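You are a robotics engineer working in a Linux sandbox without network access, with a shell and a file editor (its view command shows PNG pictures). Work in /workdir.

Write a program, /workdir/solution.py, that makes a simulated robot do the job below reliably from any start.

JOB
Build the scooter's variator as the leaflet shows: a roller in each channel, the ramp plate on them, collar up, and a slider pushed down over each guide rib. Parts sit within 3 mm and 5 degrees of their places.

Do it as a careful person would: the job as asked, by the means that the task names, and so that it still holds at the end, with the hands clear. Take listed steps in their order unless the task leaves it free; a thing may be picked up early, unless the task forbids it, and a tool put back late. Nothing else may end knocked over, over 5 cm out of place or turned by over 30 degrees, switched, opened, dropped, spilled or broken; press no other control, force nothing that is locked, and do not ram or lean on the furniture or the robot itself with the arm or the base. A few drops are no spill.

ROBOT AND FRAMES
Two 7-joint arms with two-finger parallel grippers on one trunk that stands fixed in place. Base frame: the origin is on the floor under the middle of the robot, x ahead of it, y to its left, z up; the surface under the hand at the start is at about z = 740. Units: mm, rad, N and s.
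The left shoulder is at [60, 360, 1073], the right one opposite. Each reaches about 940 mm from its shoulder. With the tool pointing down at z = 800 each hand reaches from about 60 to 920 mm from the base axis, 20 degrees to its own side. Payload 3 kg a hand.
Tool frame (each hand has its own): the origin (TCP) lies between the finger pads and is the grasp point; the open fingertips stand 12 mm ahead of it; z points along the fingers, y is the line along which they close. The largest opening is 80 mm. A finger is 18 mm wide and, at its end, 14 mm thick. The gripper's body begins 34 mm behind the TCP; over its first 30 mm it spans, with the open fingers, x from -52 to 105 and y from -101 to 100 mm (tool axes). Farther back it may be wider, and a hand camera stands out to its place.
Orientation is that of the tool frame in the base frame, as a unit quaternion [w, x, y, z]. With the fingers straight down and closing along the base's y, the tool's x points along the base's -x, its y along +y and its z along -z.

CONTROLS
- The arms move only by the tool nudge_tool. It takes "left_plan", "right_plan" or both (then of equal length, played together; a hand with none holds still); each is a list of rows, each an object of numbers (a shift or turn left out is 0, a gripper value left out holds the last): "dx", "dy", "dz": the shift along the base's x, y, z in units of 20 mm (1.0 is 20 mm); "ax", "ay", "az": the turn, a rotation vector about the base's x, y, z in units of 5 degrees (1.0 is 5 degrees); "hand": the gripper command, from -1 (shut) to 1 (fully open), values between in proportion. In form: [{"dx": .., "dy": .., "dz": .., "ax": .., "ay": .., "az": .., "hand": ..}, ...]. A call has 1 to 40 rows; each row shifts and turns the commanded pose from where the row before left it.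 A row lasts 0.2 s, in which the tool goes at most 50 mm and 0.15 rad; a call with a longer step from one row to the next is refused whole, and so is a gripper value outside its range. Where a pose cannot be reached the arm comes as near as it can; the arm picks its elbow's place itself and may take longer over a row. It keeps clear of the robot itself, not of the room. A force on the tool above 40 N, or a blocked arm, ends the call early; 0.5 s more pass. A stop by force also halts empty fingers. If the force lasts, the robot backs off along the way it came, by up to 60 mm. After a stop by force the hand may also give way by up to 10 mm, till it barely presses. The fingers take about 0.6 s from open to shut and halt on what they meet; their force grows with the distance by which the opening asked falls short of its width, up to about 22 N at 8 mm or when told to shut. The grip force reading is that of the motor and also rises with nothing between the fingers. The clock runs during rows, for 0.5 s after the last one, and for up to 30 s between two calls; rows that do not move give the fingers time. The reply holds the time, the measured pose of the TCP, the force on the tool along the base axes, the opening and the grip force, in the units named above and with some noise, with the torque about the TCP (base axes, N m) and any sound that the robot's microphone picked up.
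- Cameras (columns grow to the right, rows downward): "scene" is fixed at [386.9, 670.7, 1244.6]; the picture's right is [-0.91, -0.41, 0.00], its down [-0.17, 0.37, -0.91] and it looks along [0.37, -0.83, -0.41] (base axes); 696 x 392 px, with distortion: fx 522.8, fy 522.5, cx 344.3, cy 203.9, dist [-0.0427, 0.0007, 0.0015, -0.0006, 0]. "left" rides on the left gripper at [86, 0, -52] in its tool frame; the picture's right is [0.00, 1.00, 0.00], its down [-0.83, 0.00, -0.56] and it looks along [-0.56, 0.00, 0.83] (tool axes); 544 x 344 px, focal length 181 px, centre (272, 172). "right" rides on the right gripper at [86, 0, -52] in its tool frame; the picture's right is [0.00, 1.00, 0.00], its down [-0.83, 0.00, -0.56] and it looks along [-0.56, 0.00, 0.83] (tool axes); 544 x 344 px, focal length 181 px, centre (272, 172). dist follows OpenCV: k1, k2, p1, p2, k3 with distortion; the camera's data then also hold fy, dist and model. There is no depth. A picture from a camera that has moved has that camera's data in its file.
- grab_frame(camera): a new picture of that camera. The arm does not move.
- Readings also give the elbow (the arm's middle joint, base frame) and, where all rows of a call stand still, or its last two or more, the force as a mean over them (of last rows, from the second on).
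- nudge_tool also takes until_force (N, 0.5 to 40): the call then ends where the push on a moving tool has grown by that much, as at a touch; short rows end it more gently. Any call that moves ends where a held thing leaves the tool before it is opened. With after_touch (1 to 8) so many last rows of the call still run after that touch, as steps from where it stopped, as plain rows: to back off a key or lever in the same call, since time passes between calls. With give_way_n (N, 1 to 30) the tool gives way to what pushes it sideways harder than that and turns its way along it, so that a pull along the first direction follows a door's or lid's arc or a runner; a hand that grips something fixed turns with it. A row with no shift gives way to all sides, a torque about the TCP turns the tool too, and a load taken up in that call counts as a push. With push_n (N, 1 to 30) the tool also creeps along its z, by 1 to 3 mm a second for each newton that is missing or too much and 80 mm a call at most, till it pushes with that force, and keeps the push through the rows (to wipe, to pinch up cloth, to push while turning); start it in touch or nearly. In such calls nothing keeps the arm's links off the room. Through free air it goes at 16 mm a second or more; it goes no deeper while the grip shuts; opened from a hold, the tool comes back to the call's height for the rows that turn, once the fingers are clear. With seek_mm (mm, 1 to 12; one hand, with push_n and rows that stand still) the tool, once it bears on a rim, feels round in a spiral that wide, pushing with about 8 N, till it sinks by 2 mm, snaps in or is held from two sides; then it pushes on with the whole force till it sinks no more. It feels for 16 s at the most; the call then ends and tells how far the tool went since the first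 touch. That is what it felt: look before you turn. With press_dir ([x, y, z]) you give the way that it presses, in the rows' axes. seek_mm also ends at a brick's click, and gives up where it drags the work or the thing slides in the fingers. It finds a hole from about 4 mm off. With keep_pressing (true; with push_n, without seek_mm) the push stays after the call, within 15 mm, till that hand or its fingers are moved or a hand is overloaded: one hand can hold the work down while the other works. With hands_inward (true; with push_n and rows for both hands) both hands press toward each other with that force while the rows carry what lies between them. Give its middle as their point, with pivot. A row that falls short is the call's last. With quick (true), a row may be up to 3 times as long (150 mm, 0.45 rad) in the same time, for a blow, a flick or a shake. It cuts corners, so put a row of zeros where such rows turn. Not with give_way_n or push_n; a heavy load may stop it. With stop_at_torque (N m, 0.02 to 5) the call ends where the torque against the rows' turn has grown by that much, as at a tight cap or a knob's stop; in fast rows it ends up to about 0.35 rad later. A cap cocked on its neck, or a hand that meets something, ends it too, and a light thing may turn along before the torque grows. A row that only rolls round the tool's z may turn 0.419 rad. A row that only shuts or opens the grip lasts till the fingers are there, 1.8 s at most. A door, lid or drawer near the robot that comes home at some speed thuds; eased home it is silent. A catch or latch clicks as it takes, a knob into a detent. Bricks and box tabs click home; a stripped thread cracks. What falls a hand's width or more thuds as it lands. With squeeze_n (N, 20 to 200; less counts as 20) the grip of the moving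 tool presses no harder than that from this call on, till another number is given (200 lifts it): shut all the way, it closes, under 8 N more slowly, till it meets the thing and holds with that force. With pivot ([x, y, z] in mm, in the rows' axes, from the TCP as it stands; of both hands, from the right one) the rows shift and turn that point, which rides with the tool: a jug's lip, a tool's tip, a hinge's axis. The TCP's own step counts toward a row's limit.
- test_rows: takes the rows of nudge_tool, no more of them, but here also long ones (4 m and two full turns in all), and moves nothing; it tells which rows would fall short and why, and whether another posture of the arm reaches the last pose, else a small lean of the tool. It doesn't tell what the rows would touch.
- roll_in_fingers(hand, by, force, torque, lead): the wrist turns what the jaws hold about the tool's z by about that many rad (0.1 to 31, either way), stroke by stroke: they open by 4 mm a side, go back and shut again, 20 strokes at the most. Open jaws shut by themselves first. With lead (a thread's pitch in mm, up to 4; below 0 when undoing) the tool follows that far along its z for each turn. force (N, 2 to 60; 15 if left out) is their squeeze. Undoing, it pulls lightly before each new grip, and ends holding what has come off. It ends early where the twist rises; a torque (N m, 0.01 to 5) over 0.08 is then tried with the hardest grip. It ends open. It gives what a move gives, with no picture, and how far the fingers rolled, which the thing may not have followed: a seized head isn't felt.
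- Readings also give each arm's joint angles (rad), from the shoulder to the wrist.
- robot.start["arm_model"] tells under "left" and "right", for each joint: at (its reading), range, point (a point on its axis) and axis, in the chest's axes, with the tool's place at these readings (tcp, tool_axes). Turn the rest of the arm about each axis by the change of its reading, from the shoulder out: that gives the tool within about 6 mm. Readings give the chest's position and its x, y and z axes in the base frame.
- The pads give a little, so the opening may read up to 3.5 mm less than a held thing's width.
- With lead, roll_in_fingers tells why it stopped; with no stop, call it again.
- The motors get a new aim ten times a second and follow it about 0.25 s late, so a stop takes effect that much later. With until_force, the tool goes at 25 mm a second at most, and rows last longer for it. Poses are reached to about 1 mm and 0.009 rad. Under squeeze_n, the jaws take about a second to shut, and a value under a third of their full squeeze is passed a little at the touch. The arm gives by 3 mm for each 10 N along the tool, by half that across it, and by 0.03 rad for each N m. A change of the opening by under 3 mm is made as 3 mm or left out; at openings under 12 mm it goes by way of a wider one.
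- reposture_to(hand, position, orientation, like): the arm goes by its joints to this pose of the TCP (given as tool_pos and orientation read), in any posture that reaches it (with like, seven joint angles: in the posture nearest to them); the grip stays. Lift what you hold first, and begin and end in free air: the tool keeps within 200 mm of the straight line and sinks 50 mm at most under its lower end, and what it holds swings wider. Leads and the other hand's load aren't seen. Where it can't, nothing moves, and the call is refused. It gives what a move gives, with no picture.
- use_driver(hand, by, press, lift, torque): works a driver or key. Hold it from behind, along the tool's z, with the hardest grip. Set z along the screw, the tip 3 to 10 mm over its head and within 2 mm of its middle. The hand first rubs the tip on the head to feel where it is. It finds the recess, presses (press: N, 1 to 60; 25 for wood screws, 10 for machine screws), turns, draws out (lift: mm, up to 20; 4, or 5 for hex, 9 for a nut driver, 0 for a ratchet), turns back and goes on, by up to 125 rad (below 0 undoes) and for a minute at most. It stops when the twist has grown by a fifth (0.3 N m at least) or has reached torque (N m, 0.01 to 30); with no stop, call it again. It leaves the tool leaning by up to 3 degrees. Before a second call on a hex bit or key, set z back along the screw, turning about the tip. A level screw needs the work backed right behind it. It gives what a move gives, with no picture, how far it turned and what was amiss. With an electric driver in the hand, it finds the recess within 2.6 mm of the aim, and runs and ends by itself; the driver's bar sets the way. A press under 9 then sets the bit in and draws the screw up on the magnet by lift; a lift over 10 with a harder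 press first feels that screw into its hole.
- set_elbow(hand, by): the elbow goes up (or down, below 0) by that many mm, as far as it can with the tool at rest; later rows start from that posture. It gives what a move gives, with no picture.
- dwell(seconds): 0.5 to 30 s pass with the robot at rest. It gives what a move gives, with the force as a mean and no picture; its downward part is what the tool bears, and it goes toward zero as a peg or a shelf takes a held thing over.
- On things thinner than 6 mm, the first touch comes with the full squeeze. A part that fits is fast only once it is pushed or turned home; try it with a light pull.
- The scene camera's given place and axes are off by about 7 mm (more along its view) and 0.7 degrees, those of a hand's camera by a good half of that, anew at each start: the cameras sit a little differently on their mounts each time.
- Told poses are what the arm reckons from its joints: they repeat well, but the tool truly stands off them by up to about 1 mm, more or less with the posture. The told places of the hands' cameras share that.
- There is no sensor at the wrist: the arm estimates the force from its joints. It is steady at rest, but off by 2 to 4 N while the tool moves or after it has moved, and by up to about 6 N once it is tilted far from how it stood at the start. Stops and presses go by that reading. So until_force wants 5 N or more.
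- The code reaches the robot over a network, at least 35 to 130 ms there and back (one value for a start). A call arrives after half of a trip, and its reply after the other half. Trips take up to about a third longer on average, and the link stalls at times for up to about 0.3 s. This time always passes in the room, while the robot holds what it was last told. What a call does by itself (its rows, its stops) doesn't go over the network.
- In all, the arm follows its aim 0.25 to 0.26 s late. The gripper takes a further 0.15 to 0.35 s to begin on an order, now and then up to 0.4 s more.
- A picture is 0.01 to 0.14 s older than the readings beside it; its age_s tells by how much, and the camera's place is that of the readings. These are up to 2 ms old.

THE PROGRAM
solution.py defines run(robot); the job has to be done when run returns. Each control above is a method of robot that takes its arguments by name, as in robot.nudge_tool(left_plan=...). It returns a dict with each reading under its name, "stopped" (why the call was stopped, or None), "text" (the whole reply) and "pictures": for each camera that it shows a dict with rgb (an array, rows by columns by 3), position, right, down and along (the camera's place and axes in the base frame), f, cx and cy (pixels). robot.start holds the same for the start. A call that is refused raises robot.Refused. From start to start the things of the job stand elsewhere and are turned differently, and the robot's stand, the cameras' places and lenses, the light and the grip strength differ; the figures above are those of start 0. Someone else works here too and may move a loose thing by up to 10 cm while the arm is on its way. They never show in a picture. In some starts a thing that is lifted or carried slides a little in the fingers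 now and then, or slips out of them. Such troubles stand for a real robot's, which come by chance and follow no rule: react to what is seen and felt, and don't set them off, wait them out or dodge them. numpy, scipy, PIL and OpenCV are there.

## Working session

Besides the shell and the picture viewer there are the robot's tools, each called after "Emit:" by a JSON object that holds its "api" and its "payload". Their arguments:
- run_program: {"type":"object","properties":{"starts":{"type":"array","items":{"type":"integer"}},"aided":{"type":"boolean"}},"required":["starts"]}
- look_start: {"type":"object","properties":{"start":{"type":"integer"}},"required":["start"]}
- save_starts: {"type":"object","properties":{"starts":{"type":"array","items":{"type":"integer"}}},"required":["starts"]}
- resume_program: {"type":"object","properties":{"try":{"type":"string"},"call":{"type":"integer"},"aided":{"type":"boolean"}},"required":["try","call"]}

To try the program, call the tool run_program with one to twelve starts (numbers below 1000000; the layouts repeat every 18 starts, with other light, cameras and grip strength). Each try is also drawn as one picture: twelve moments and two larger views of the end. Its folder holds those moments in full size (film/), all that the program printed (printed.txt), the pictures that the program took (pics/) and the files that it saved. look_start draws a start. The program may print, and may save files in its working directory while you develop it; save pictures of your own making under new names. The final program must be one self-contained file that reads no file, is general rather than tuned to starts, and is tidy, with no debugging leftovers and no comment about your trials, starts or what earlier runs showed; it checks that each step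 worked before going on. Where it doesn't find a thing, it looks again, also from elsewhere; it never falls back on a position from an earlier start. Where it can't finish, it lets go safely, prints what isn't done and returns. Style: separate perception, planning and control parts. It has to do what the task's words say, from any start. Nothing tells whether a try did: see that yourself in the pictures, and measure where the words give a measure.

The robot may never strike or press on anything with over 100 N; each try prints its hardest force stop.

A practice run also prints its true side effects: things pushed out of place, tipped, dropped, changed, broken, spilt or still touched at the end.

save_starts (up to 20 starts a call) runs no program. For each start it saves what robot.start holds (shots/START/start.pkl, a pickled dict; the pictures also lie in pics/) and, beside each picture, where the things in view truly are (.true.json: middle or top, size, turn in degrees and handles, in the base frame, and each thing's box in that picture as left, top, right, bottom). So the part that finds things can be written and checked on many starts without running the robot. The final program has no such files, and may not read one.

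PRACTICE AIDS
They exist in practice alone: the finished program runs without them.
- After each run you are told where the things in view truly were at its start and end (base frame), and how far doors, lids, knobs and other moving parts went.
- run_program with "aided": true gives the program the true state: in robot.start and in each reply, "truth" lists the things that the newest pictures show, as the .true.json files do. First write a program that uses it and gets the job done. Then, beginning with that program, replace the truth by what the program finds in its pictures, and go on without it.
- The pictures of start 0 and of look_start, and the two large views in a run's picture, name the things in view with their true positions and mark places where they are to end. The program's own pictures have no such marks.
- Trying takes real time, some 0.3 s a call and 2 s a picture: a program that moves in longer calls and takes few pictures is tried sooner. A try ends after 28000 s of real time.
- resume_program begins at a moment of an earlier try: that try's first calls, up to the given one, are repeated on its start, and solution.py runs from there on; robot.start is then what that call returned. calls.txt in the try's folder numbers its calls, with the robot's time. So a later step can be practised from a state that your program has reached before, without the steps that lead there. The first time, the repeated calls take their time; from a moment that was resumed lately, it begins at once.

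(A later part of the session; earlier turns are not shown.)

```bash
cd /workdir && ls && wc -l src/* && cat build.sh && cat src/00_head* src/10_shapes*
```

```text
__pycache__
build.sh
dev
pics
runs
shots
solution.py
src
start0
   85 src/00_head.py
  242 src/10_shapes.py
  204 src/20_vision.py
  102 src/30_finding.py
  289 src/40_scene.py
  245 src/50_planning.py
  265 src/55_routes.py
  115 src/70_control.py
  279 src/80_job.py
 1826 total
#!/bin/bash
cd /workdir
if [ "$1" = final ]; then cat src/[0-8]*.py > solution.py
elif [ "$1" = drop ]; then cat src/[0-8]*.py dev/hook.py dev/hook2.py dev/hook3.py > solution.py; echo "$2" >> solution.py
else cat src/[0-8]*.py dev/hook.py dev/hook2.py > solution.py; echo "$1" >> solution.py; fi
python -m py_compile solution.py && wc -l solution.py
"""Builds a scooter's variator: six rollers, the ramp plate and three guide sliders.

The file has five parts: the shapes of things, perception, planning, control, and the job.
Lengths are in mm and angles in degrees; a pose is a 4 x 4 matrix in the robot's base frame.
"""
import contextlib
import functools
import itertools
from dataclasses import dataclass

import cv2
import numpy as np
from scipy.optimize import linear_sum_assignment
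from scipy.spatial import ConvexHull
from scipy.spatial.transform import Rotation

SIDES = ("left", "right")
UP = np.array([0.0, 0.0, 1.0])


class Setback(Exception):
    """A step did not work; the job takes stock and tries again."""


def turn(axis, degrees):
    """The pose that turns about "x", "y" or "z"."""
    out = np.eye(4)
    out[:3, :3] = Rotation.from_euler(axis, degrees, degrees=True).as_matrix()
    return out


def shift(x=0.0, y=0.0, z=0.0):
    out = np.eye(4)
    out[:3, 3] = x, y, z
    return out


def inverse(pose):
    out = np.zeros_like(pose)
    out[..., :3, :3] = np.swapaxes(pose[..., :3, :3], -1, -2)
    out[..., :3, 3] = -np.einsum("...ji,...j->...i", pose[..., :3, :3], pose[..., :3, 3])
    out[..., 3, 3] = 1
    return out


def apply(pose, points):
    return np.asarray(points, float) @ pose[:3, :3].T + pose[:3, 3]


def moved_to(pose, position):
    out = pose.copy()
    out[:3, 3] = position
    return out


def twisted(pose, rotation_vector):
    """The pose turned about its own origin by a rotation vector (rad, base axes)."""
    out = pose.copy()
    out[:3, :3] = Rotation.from_rotvec(rotation_vector).as_matrix() @ pose[:3, :3]
    return out


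def rotation_between(start, end):
    return Rotation.from_matrix(end[:3, :3] @ start[:3, :3].T).as_rotvec()


def unit(vectors):
    return vectors / (np.linalg.norm(vectors, axis=-1, keepdims=True) + 1e-12)


def angle_between(a, b):
    return np.degrees(np.arccos(np.clip(unit(a) @ unit(b), -1, 1)))


def yaw_of(pose):
    return np.degrees(np.arctan2(pose[1, 0], pose[0, 0]))


def wrapped(angle, period=360.0):
    return (angle + period / 2) % period - period / 2


def apart(a, b):
    """The level distance between two points."""
    return float(np.hypot(a[0] - b[0], a[1] - b[1]))


# --------------------------------------------------------------------------------------
# Shapes
# --------------------------------------------------------------------------------------

def ring_points(radius, z, count=24, start=0.0, end=360.0):
    angles = np.radians(np.linspace(start, end, count, endpoint=end - start < 360))
    return np.stack([radius * np.cos(angles), radius * np.sin(angles), np.full(count, z)], 1)


def box_corners(xs, ys, zs):
    return np.array(list(itertools.product(xs, ys, zs)), float)


def ball_around(points):
    middle = (points.min(0) + points.max(0)) / 2
    return np.append(middle, np.sqrt(np.sum((points - middle) ** 2, 1).max()))


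class Shape:
    """A thing's edges, as sample points with directions, and its bulk, as convex solids."""

    def __init__(self, spacing):
        self.spacing = spacing
        self.points, self.directions, self.lengths = np.zeros((0, 3)), np.zeros((0, 3)), np.zeros(0)
        self.corners, self.planes, self.balls = [], [], np.zeros((0, 4))

    def _add(self, points, directions, length):
        self.points = np.vstack([self.points, points])
        self.directions = np.vstack([self.directions, directions])
        self.lengths = np.append(self.lengths, np.full(len(points), length / len(points)))

    def add_lines(self, *corners, at=np.eye(4)):
        corners = apply(at, corners)
        for a, b in zip(corners, corners[1:]):
            length = np.linalg.norm(b - a)
            count = max(1, round(length / self.spacing))
            self._add(a + np.outer((np.arange(count) + 0.7) / (count + 0.4), b - a),
                      np.tile(unit(b - a), (count, 1)), length)

    def add_arc(self, radius, z, start=0.0, end=360.0, at=np.eye(4)):
        length = radius * np.radians(end - start)
        points = ring_points(radius, z, max(3, round(length / self.spacing)), start, end)
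        self._add(apply(at, points), unit(np.cross(UP, points)) @ at[:3, :3].T, length)

    def add_solid(self, corners, at=np.eye(4)):
        corners = apply(at, corners)
        self.corners.append(corners)
        self.planes.append(np.unique(np.round(ConvexHull(corners).equations, 5), axis=0))
        self.balls = np.vstack([self.balls, ball_around(corners)])

    def add_cylinder(self, radius, bottom, top, at=np.eye(4)):
        self.add_solid(np.vstack([ring_points(radius, bottom), ring_points(radius, top)]), at)

    def edges(self, eye):
        return self.points, self.directions, self.lengths

    def blocks(self, points, eye, skin=0.25):
        """Which lines of sight, from the eye to these points, pass through the bulk."""
        blocked = np.zeros(len(points), bool)
        ball = ball_around(points)
        sight, offsets = eye - ball[:3], self.balls[:, :3] - ball[:3]
        offsets = offsets - np.outer(np.clip(offsets @ sight / (sight @ sight), 0, 1), sight)
        for planes in itertools.compress(self.planes, np.hypot.reduce(offsets, 1) < self.balls[:, 3] + ball[3] + 1):
            depth = points @ planes[:, :3].T + planes[:, 3] + skin
            slope = (eye - points) @ planes[:, :3].T + 1e-9
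            crossing = -depth / slope
            blocked |= np.where(slope < 0, crossing, 0).max(1) < np.where(slope > 0, crossing, 1).min(1)
        return blocked


class RollerShape(Shape):
    """A cylinder along y, whose outline depends on where it is seen from."""

    def __init__(self):
        super().__init__(1.8)
        lying = turn("x", 90)
        for s in (-1, 1):
            self.add_arc(ROLLER_RADIUS - 0.2, s * (ROLLER_LENGTH / 2 - 0.3), at=lying)
            self.add_arc(ROLLER_CORE, s * (ROLLER_LENGTH / 2 - 0.1), at=lying)
        self.add_cylinder(ROLLER_RADIUS - 0.2, 0.2 - ROLLER_LENGTH / 2, ROLLER_LENGTH / 2 - 0.2, lying)

    def edges(self, eye):
        flank = np.arctan2(eye[2], eye[0]) + np.array([-1, 1]) * np.arccos(
            min(1.0, ROLLER_RADIUS / (np.hypot(eye[0], eye[2]) + 1e-6)))
        points = [(ROLLER_RADIUS * np.cos(a), y, ROLLER_RADIUS * np.sin(a))
                  for a in flank for y in np.linspace(-5.4, 5.4, 7)]
        return (np.vstack([self.points, points]), np.vstack([self.directions, [(0, 1, 0)] * 14]),
                np.append(self.lengths, [2.0] * 14))


# The pulley's origin is on its axis, level with the board; its ribs are at 0, 120 and 240 degrees.
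CHANNEL_FLOOR, CHANNEL_TOP, CHANNEL_HALF_WIDTH = 34.7, 43.55, 7.7
HUB_TOP, RIM_TOP, POST_TOP, RIB_TOP = 49.4, 55.0, 66.0, 67.0
PULLEY_RADIUS, RIM_INSIDE, RIM_OUTSIDE = 54.2, 46.1, 50.05
EAVES_HEIGHT, EAVES_SLOPE = 32.8, 0.25      # the pulley's underside is a cone, which overhangs its pedestal
ROLLER_RADIUS, ROLLER_LENGTH, ROLLER_CORE = 9.0, 14.0, 6.6
PLATE_RADIUS, PLATE_THICKNESS, COLLAR_RADIUS, COLLAR_TOP = 45.1, 3.0, 14.05, 14.6
BOARD_SIZE, BOARD_THICKNESS = (540.0, 300.0), 14.0
CRADLE_HEIGHT, PLATE_STAND_HEIGHT = 14.0, 10.0
PLATE_SEAT = CHANNEL_FLOOR + 2 * ROLLER_RADIUS
ROLLER_SEATS = [turn("z", a) @ shift(26.4, 0, CHANNEL_FLOOR + ROLLER_RADIUS) for a in range(30, 360, 60)]
SLIDER_SEATS = [turn("z", a) @ shift(38.3, 0, PLATE_SEAT + PLATE_THICKNESS) for a in (0, 120, 240)]


def pulley_shape():
    shape = Shape(3.0)
    for radius, z in ((RIM_OUTSIDE, RIM_TOP), (RIM_INSIDE, RIM_TOP), (PULLEY_RADIUS, EAVES_HEIGHT),
                      (16.9, HUB_TOP), (12.75, HUB_TOP), (5.0, POST_TOP), (7.0, POST_TOP - 2.1)):
        shape.add_arc(radius, z)
    shape.add_solid(np.vstack([ring_points(RIM_OUTSIDE, CHANNEL_FLOOR), ring_points(PULLEY_RADIUS, EAVES_HEIGHT),
                               ring_points(15, EAVES_HEIGHT - EAVES_SLOPE * (PULLEY_RADIUS - 15))]))
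    shape.add_cylinder(16.9, 24, HUB_TOP)
    for corners in PEDESTAL.corners:
        shape.add_solid(corners)
    shape.add_solid(np.vstack([ring_points(7, 40), ring_points(7, POST_TOP - 2.1), ring_points(5, POST_TOP)]))
    for start in range(0, 360, 15):
        shape.add_solid(np.vstack([ring_points(r, z, 2, start - 1, start + 16)
                                   for r in (RIM_INSIDE + 0.3, RIM_OUTSIDE) for z in (33, RIM_TOP)]))
    for angle in range(30, 360, 60):
        at, half = turn("z", angle), CHANNEL_HALF_WIDTH
        for y in (-half, half):
            shape.add_lines((17, y, CHANNEL_TOP), (38, y, CHANNEL_TOP), at=at)
            shape.add_lines((17, y, CHANNEL_FLOOR), (30.15, y, CHANNEL_FLOOR), (45.5, y, 47.6), at=at)
        shape.add_lines((30.15, -half, CHANNEL_FLOOR), (30.15, half, CHANNEL_FLOOR), at=at)
        shape.add_arc(RIM_INSIDE, 48.0, angle - 7, angle + 7)
        shape.add_arc(RIM_INSIDE, CHANNEL_TOP, angle + 13, angle + 47)
        shape.add_solid(box_corners((30.15, 46), (-half, half), [CHANNEL_FLOOR]).tolist()
                        + [(46, -half, 48), (46, half, 48)], at)
        shape.add_solid([(x, y, z) for x, y in ((2 * half, 0), (45.7, -17.5), (45.7, 17.5))
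                         for z in (33, CHANNEL_TOP)], turn("z", angle + 30))
    for angle in (0, 120, 240):
        at = turn("z", angle)
        for s in (-1, 1):
            shape.add_lines((39.1, 2.05 * s, CHANNEL_TOP), (39.1, 2.05 * s, 61.5), (39.1, 0.68 * s, RIB_TOP),
                            (47.1, 0.68 * s, RIB_TOP), (47.1, 2.05 * s, 61.5), (47.1, 2.05 * s, RIM_TOP), at=at)
        shape.add_solid(np.vstack([box_corners((39.1, 47.1), (-2.05, 2.05), (40, 61.5)),
                                   box_corners((39.1, 47.1), (-0.68, 0.68), [RIB_TOP])]), at)
    return shape


def pedestal_shape():
    shape = Shape(3.0)
    shape.add_cylinder(37, 0, 8)
    shape.add_cylinder(15, 8, 24)
    return shape


def plate_shape():
    """The origin is in the middle of the underside; the notches are at 0, 120 and 240 degrees."""
    shape, top = Shape(2.0), PLATE_THICKNESS
    for radius, z in ((COLLAR_RADIUS, COLLAR_TOP), (7.5, COLLAR_TOP), (COLLAR_RADIUS, 4.4)):
        shape.add_arc(radius, z)
    shape.add_cylinder(COLLAR_RADIUS, 0, COLLAR_TOP)
    for angle in (0, 120, 240):
        at = turn("z", angle)
        shape.add_arc(PLATE_RADIUS, top, angle + 11, angle + 109)
        shape.add_lines((44.4, -6.65, top), (33.45, -6.65, top), (33.45, 6.65, top), (44.4, 6.65, top), at=at)
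        shape.add_solid(box_corners((0, 33.45), (-7.5, 7.5), (0, top)), at)
        shape.add_solid(np.vstack([np.vstack([ring_points(PLATE_RADIUS, z, 12, 8.5, 111.5), (3.84, 6.65, z)])
                                   for z in (0, top)]), at)
    return shape


def slider_shape():
    """The origin is in the middle; the wide head is up and the slot opens toward x."""
    def outline(back, half, z):
        return [(back, -half, z), (6, -half, z), (6, -2.5, z), (0.2, -2.5, z),
                (0.2, 2.5, z), (6, 2.5, z), (6, half, z), (back, half, z), (back, -half, z)]

    shape = Shape(1.5)
    top, neck = outline(-6, 8.45, 8.5), outline(-6, 8.45, -0.1)
    foot, ankle, sole = outline(-4, 6, -0.1), outline(-4, 6, -6.1), outline(-2.5, 4.3, -8.5)
    shape.add_lines(*top)
    shape.add_lines(*sole)
    shape.add_lines(neck[6], neck[7], neck[0], neck[1])
    for i in (1, 6):
        shape.add_lines(neck[i], foot[i])
    for i in (0, 1, 6, 7):
        shape.add_lines(top[i], neck[i])
        shape.add_lines(foot[i], ankle[i], sole[i])
    for i in (2, 3, 4, 5):
        shape.add_lines(top[i], sole[i])
    for i, s in ((3, -1), (4, 1)):
        shape.add_lines(top[i], (0.2, 8.45 * s, 8.5), (0.2, 8.45 * s, -0.1))
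    shape.add_solid(box_corners((-6, 0.2), (-8.45, 8.45), (-0.1, 8.5)))
    shape.add_solid(np.vstack([box_corners((-4, 0.2), (-6, 6), (-6.1, 8)),
                               box_corners((-2.5, 0.2), (-4.3, 4.3), [-8.5])]))
    for s in (-1, 1):
        shape.add_solid(box_corners((-6, 6), (2.5 * s, 8.45 * s), (-0.1, 8.5)))
        shape.add_solid(np.vstack([box_corners((-4, 6), (2.5 * s, 6 * s), (-6.1, 8)),
                                   box_corners((-2.5, 6), (2.5 * s, 4.3 * s), [-8.5])]))
    return shape


def board_shape():
    """The origin is in the middle of the top face, which carries three pegs."""
    shape, (x, y) = Shape(10.0), np.array(BOARD_SIZE) / 2
    shape.add_lines((-x, -y, 0), (x, -y, 0), (x, y, 0), (-x, y, 0), (-x, -y, 0))
    shape.add_solid(box_corners((-x, x), (-y, y), (-BOARD_THICKNESS, 0)))
    for at in (shift(105, -61.2) @ turn("z", 90), shift(164, -65), shift(211, -65)):
        shape.add_solid(box_corners((-4.2, 4.2), (-2, 2), (0, 9)), at)
    return shape


def cradle_shape():
    """The block that a roller rests on, in the frame of that roller."""
    shape = Shape(2.0)
    shape.add_solid(box_corners((-9.8, 9.8), (-6, 6), (-CRADLE_HEIGHT, -6)))
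    return shape


FINGER_LINES = (((8.3, 0.5, 9.5), (8.3, 13.5, 9.71)), ((8.5, 14.45, 9.0), (8.7, 14.53, -5.5)),
                ((8.5, 9.6, 9.0), (8.7, 9.44, -5.4)), ((-8.7, 0.4, -5.65), (-8.7, 8.5, -6.08)),
                ((8.9, 15.51, -6.12), (10.4, 25.48, -23.32), (10.4, 25.23, -33.7)),
                ((-8.7, 7.83, -6.2), (-10.2, 16.57, -21.14), (-10.4, 11.7, -24.4), (-10.4, 11.7, -28.5)),
                ((8.9, 8.05, -6.43), (10.4, 17.46, -23.07)),
                ((10.4, 16.5, -23.35), (10.4, 11.6, -23.3), (10.4, 11.43, -33.7)))


def finger_shape(gap):
    """Both fingers, in the tool frame."""
    shape = Shape(2.0)
    for s in (-1, 1):
        at = shift(y=s * gap / 2) @ np.diag([1.0, s, 1, 1])
        for line in FINGER_LINES:
            shape.add_lines(*line, at=at)
        shape.add_solid(np.vstack([box_corners((-8.8, 8.8), (0, 14.6), (-6, 9.5)),
                                   box_corners((-6, 6), (0, 14.6), [12])]), at)
        shape.add_solid(np.vstack([box_corners((-9, 9), (8, 15.5), [-6]),
                                   box_corners((-10.5, 10.5), (11.5, 25.5), (-23, -40))]), at)
    return shape


BOARD, CRADLE, PEDESTAL = board_shape(), cradle_shape(), pedestal_shape()
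PULLEY, PLATE, ROLLER, SLIDER = pulley_shape(), plate_shape(), RollerShape(), slider_shape()

# The ways a part can rest on a level surface: its turn, and the height of its origin.
SLIDER_RESTS = [shift(z=8.5), shift(z=6) @ turn("y", -90), shift(z=6) @ turn("y", 90),
                shift(z=8.5) @ turn("x", 90), shift(z=8.5) @ turn("x", -90), shift(z=8.5) @ turn("x", 180)]
ROLLER_RESTS = [shift(z=ROLLER_RADIUS), shift(z=ROLLER_LENGTH / 2) @ turn("x", 90)]
```

```bash
cd /workdir && cat src/20_vision* src/30_finding*
```

```text
# --------------------------------------------------------------------------------------
# Perception: cameras and the fitting of shapes to pictures
# --------------------------------------------------------------------------------------

NOMINAL_MOUNT = shift(86.4, 0, -52.4) @ turn("y", -34.27) @ turn("z", 90)
HAND_ROW, GAMMA = 326, 2.2
FIXED = 1e-3


class View:
    """A picture of a hand camera, with the tool's pose and the opening at that moment."""

    def __init__(self, picture, tool, gap, mount, side=None):
        self.side, self.rgb = side, np.asarray(picture["rgb"])
        self.smooth = cv2.GaussianBlur(self.rgb.astype(np.float32), (0, 0), 0.6)
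        self.light = cv2.GaussianBlur((self.rgb.astype(np.float32) / 100) ** GAMMA, (0, 0), 0.6)
        self.focal, self.centre = picture["f"], np.array([picture["cx"], picture["cy"]])
        self.tool, self.gap, self.mount = tool, gap, mount
        self.fingers = finger_shape(gap)

    @property
    def camera(self):
        return self.tool @ self.mount

    @property
    def eye(self):
        return self.camera[:3, 3]

    def project(self, points):
        local = apply(inverse(self.camera), points)
        return self.centre + self.focal * local[..., :2] / np.maximum(local[..., 2:], 1e-3)

    def rays(self, pixels):
        flat = (np.asarray(pixels, float) - self.centre) / self.focal
        return np.concatenate([flat, np.ones_like(flat[..., :1])], -1) @ self.camera[:3, :3].T

    def on_level(self, pixels, z):
        """Where the rays through these pixels meet the height z."""
        rays = self.rays(pixels)
        return self.eye + rays * (z - self.eye[2]) / np.minimum(rays[..., 2:], -1e-6)

    def inside(self, pixels, border=3):
        return ((pixels[..., 0] > border) & (pixels[..., 0] < self.rgb.shape[1] - border)
                & (pixels[..., 1] > border) & (pixels[..., 1] < HAND_ROW))

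    def hidden(self, points, blockers):
        """Which points lie outside the picture, or behind the fingers or a (shape, pose) of blockers."""
        out = ~self.inside(self.project(points))
        for shape, pose in [(self.fingers, self.tool), *blockers]:
            back = inverse(pose)
            out |= shape.blocks(apply(back, points), apply(back, self.eye), skin=-0.6)
        return out

    def cover(self, things, grow=0):
        """The pixels that these (shape, pose) pairs fill."""
        mask = np.zeros(self.rgb.shape[:2], np.uint8)
        for shape, pose in things:
            for corners in shape.corners:
                corners = apply(pose, corners)
                if ((corners - self.eye) @ self.camera[:3, 2]).min() > 5:
                    outline = cv2.convexHull(np.int32((self.project(corners) - 0.5) * 16))
                    cv2.fillConvexPoly(mask, outline, 1, shift=4)
        return cv2.dilate(mask, np.ones((2 * grow + 1,) * 2, np.uint8)) > 0

    def clear(self, things=(), grow=2):
        """The pixels that show neither the hand nor these things."""
        mask = ~self.cover([(self.fingers, self.tool), *things], grow)
        mask[HAND_ROW:] = False
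        return mask


def sample(image, pixels, interpolation=cv2.INTER_LINEAR):
    pixels = np.clip(pixels - 0.5, -9999, 9999).astype(np.float32)
    return cv2.remap(image, pixels[..., 0], pixels[..., 1], interpolation)


def seen_edges(view, shape, pose, blockers=()):
    """The shape's visible edge points: places, pixels, normals in the picture, lengths in pixels."""
    eye = apply(inverse(pose), view.eye)
    points, directions, lengths = shape.edges(eye)
    places = apply(pose, points)
    if blockers is None:
        keep = view.inside(view.project(places))
    else:
        keep = ~shape.blocks(points, eye) & ~view.hidden(places, blockers)
    places, directions = places[keep], directions[keep] @ pose[:3, :3].T
    pixels = view.project(places)
    along = (view.project(places + 0.05 * directions) - pixels) / 0.05
    return places, pixels, unit(along[:, ::-1] * [-1, 1]), lengths[keep] * np.linalg.norm(along, axis=1)


def edge_profiles(view, pixels, normals, span):
    """Along each normal, in quarter pixels: the step in light, which blur does not shift, and its contrast."""
    steps = np.arange(-span - 0.75, span + 0.76, 0.25)
    line = pixels[:, None] + steps[:, None] * normals[:, None]
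    across = normals[:, None, ::-1] * [-1, 1]
    light = sum(sample(view.light, line + k * across, cv2.INTER_CUBIC) for k in (-0.8, 0, 0.8)) / 3
    rise = np.linalg.norm(light[:, 4:] - light[:, :-4], axis=2) / np.sqrt(3)
    return steps[2:-2], rise, 100 / GAMMA * rise / (np.abs(light[:, 2:-2]).mean(2) + 0.02) ** 0.7


def nearest_edges(view, pixels, normals, span):
    """How far along each normal the likeliest edge lies, and how much to trust it (0 to 1)."""
    steps, rise, contrast = edge_profiles(view, pixels, normals, span)
    peaks = (rise[:, 1:-1] >= rise[:, 2:]) & (rise[:, 1:-1] > rise[:, :-2])
    merit = peaks * np.sqrt(contrast[:, 1:-1]) * np.exp(-0.5 * (steps[1:-1] / (0.6 * span)) ** 2)
    best, rows = merit.argmax(1) + 1, np.arange(len(pixels))
    before, peak, after = (rise[rows, best + k] for k in (-1, 0, 1))
    fine = np.clip(0.125 * (before - after) / (before - 2 * peak + after - 1e-9), -0.25, 0.25)
    return steps[best] + fine, (merit.max(1) > 0) * np.clip((contrast[rows, best] - 2.5) / 9.0, 0, 1)


@dataclass
class Fit:
    pose: np.ndarray
    support: float      # the share of the visible edges that the pictures bear out
    length: float       # the length of those edges in pixels

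    @property
    def merit(self):
        """Edges that are borne out count for a pose, and missing ones against it."""
        return self.length * (1 - 0.35 / max(self.support, 1e-3))


def fit_shape(shape, guess, views, freedom, spans=(4, 3, 2, 1.5, 1.5), blockers=(), frame=np.eye(4),
              start=None):
    """Moves a shape till its edges lie on those in the pictures.

    freedom tells how far it may well be from the guess: three shifts along, and three turns about,
    the axes of frame. With blockers None, nothing counts as hidden.
    """
    pose = guess if start is None else start
    axes = frame[:3, :3]
    stiffness = 1 / np.r_[freedom[:3], np.radians(freedom[3:])] ** 2
    support = length = 0.0
    for span in spans:
        slopes, misses, trusts, lengths = [], [], [], []
        for view in views:
            places, pixels, normals, sizes = seen_edges(view, shape, pose, blockers)
            if not len(places):
                continue
            miss, trust = nearest_edges(view, pixels, normals, span)
            camera = view.camera[:3, :3]
            local = np.c_[view.focal * normals, -np.sum(normals * (pixels - view.centre), 1)]
            slope = (local / ((places - view.eye) @ camera[:, 2:])) @ camera.T
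            slopes.append(np.c_[slope @ axes, np.cross(places - pose[:3, 3], slope) @ axes])
            misses.append(miss)
            trusts.append(trust)
            lengths.append(sizes)
        if not slopes:
            return Fit(pose, 0.0, 0.0)
        slope, miss, trust, sizes = map(np.concatenate, (slopes, misses, trusts, lengths))
        strayed = np.r_[(pose[:3, 3] - guess[:3, 3]) @ axes, rotation_between(guess, pose) @ axes]
        step = np.zeros(6)
        for _ in range(6):
            weight = trust * np.minimum(sizes / 3, 1) / 0.5 ** 2
            weight = weight / (1 + ((miss - slope @ step) / (0.25 * span)) ** 2)
            step = np.linalg.solve(slope.T @ (slope * weight[:, None]) + np.diag(stiffness),
                                   slope.T @ (weight * miss) - stiffness * strayed)
        pose = shift(*(axes @ step[:3])) @ twisted(pose, axes @ step[3:])
        length = float(np.sum(sizes * trust * np.exp(-0.5 * ((miss - slope @ step) / 0.6) ** 2)))
        support = length / sizes.sum()
    return Fit(pose, support, length)


def search_shape(shape, guesses, views, reach, freedom, blockers=(), finalists=10):
    """The best fit among many guesses, each of which may be off by the reach across the level."""
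    steps = np.linspace(-reach, reach, 2 * int(reach / 0.8) + 1)
    offsets = box_corners(steps, steps, [0])
    scores = np.zeros((len(guesses), len(offsets)))
    for view in views:
        across, down = (cv2.Sobel(view.smooth, -1, *order, scale=1 / 8) for order in ((1, 0), (0, 1)))
        tensor = np.dstack([(a * b).mean(-1) for a, b in ((across, across), (across, down), (down, down))])
        tensor = cv2.GaussianBlur(tensor, (0, 0), 1.0)
        for score, guess in zip(scores, guesses):
            places, pixels, normals, sizes = seen_edges(view, shape, guess, blockers)
            if len(places):
                slides = view.project(guess[:3, 3] + offsets) - view.project(guess[:3, 3])
                xx, xy, yy = np.moveaxis(sample(tensor, pixels + slides[:, None]), -1, 0)
                (c, s) = normals.T
                lead = (xx - yy) * (c * c - s * s) + 4 * xy * c * s
                score += (np.clip(np.sqrt(np.maximum(lead, 0)) / 6, 0, 1) - 0.35) @ sizes
    fits = [fit_shape(shape, shift(*offsets[scores[i].argmax()]) @ guesses[i], views, freedom, (3, 2, 1.5, 1.5), blockers)
            for i in np.argsort(-scores.max(1))[:finalists]]
    return sorted(fits, key=lambda fit: -fit.merit)


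def calibrate_mount(views):
    """The camera's true pose in the tool frame, from how the fingers appear at one opening."""
    picture = dict(rgb=np.mean([v.rgb ** GAMMA for v in views], 0) ** (1 / GAMMA), f=views[0].focal,
                   cx=views[0].centre[0], cy=views[0].centre[1])
    view = View(picture, np.eye(4), np.mean([v.gap for v in views]), NOMINAL_MOUNT)
    fingers = Shape(2.0)
    fingers.points = apply(inverse(NOMINAL_MOUNT), view.fingers.points)
    fingers.directions = view.fingers.directions @ NOMINAL_MOUNT[:3, :3]
    fingers.lengths = view.fingers.lengths
    fits = [fit_shape(fingers, NOMINAL_MOUNT, [view], (3, 3, 5, 0.5, 0.5, 0.8), (9, 6, 4, 3), None,
                      NOMINAL_MOUNT, NOMINAL_MOUNT @ shift(*offset))
            for offset in itertools.product((-6, -2, 2, 6), (-6, -2, 2, 6), (-10, -5, 0, 5, 10))]
    best = fit_shape(fingers, NOMINAL_MOUNT, [view], (3, 3, 5, 0.5, 0.5, 0.8), (3, 2, 1.5, 1.5), None,
                     NOMINAL_MOUNT, max(fits, key=lambda fit: fit.support).pose)
    return NOMINAL_MOUNT @ inverse(best.pose) @ NOMINAL_MOUNT, best.support


# --------------------------------------------------------------------------------------
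# Perception: finding things by colour in several pictures at once
# --------------------------------------------------------------------------------------

BENCH_HEIGHT = 740.0
WOOD_TONE = np.array([0.19, -0.36, 0.0])


def tones(view, board=None):
    """Per pixel the logarithms of red over green, blue over green and brightness, less the board's."""
    logs = np.log(view.smooth + 4)
    image = np.dstack([logs[..., 0] - logs[..., 1], logs[..., 2] - logs[..., 1], logs.mean(-1)])
    if board is not None:
        grid = box_corners(*(np.linspace(-0.48, 0.48, 25) * size for size in BOARD_SIZE), [0])
        pixels = view.project(apply(board, grid))
        found = image[tuple(pixels[view.inside(pixels)].astype(int).T[::-1])]
        found = found[np.linalg.norm((found - WOOD_TONE)[:, :2], axis=1) < 0.2]
        if len(found) > 10:
            return (image - np.median(found, 0)).astype(np.float32)
    return (image - WOOD_TONE - [0, 0, np.median(image[..., 2])]).astype(np.float32)


def ramp(values, zero, one):
    return np.clip((values - zero) / (one - zero), 0, 1)


def near_tone(image, red, blue, spread):
    return ramp(np.hypot(image[..., 0] - red, image[..., 1] - blue), 1.5 * spread, spread)


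def is_wood(image):
    return near_tone(image, 0, 0, 0.12)


def is_bench(image):
    return near_tone(image, -0.36, 0.13, 0.08)


def is_grey(image):
    return near_tone(image, -0.14, 0.29, 0.09)


def is_white(image):
    return is_grey(image) * ramp(image[..., 2], -0.1, 0.1)


def is_slate(image):
    return is_grey(image) * ramp(image[..., 2], -0.1, -0.3)


def is_gold(image):
    return ramp(image[..., 1], -0.2, -0.35) * ramp(image[..., 0], -0.35, -0.2)


def is_green(image):
    return ramp(image[..., 0], -0.42, -0.56) * ramp(image[..., 1], 0.2, 0.1)


def disc(radius):
    return cv2.getStructuringElement(cv2.MORPH_ELLIPSE, (2 * int(radius) + 1,) * 2)


class Overview:
    """Several views laid over each other on a level grid, where each votes on what is there."""

    CELL = 1.5

    def __init__(self, views, board, centre, half_size):
        self.views, self.images = views, [tones(view, board) for view in views]
        axes = [np.arange(c - half, c + half, self.CELL) for c, half in zip(centre, half_size)]
        self.places = np.stack(np.meshgrid(*axes, indexing="ij"), -1)

    def vote(self, judge, height, things=()):
        """The mean verdict on the points at this height, of the views that show them past these things."""
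        points = np.dstack([self.places, np.full(self.places.shape[:2], height)])
        total, weights = 0.0, 1e-3
        for view, image in zip(self.views, self.images):
            pixels = view.project(points)
            shown = sample(view.clear(things).astype(np.float32), pixels) * view.inside(pixels)
            weight = shown * (200 / np.linalg.norm(points - view.eye, axis=-1)) ** 2
            total, weights = total + weight * judge(sample(image, pixels)), weights + weight
        return (total / weights).astype(np.float32)

    def peaks(self, votes, size, least):
        """The places, best first, where a patch of that size gets at least that mean vote."""
        kernel = disc(size / 2 / self.CELL).astype(np.float32)
        merit = cv2.filter2D(votes, -1, kernel / kernel.sum())
        merit = cv2.GaussianBlur(merit, (0, 0), size / 8 / self.CELL)
        found = []
        while merit.max() >= least and len(found) < 20:
            best = np.unravel_index(merit.argmax(), merit.shape)
            found.append((self.places[best], float(merit[best])))
            merit[np.linalg.norm(self.places - self.places[best], axis=-1) < size + 4] = 0
        return found

    def patches(self, mask):
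        """The places in each connected part of the mask, the largest first."""
        count, labels = cv2.connectedComponents(mask.astype(np.uint8))
        sizes = np.bincount(labels.ravel())
        return [self.places[labels == i] for i in 1 + np.argsort(-sizes[1:])[:40]]
```

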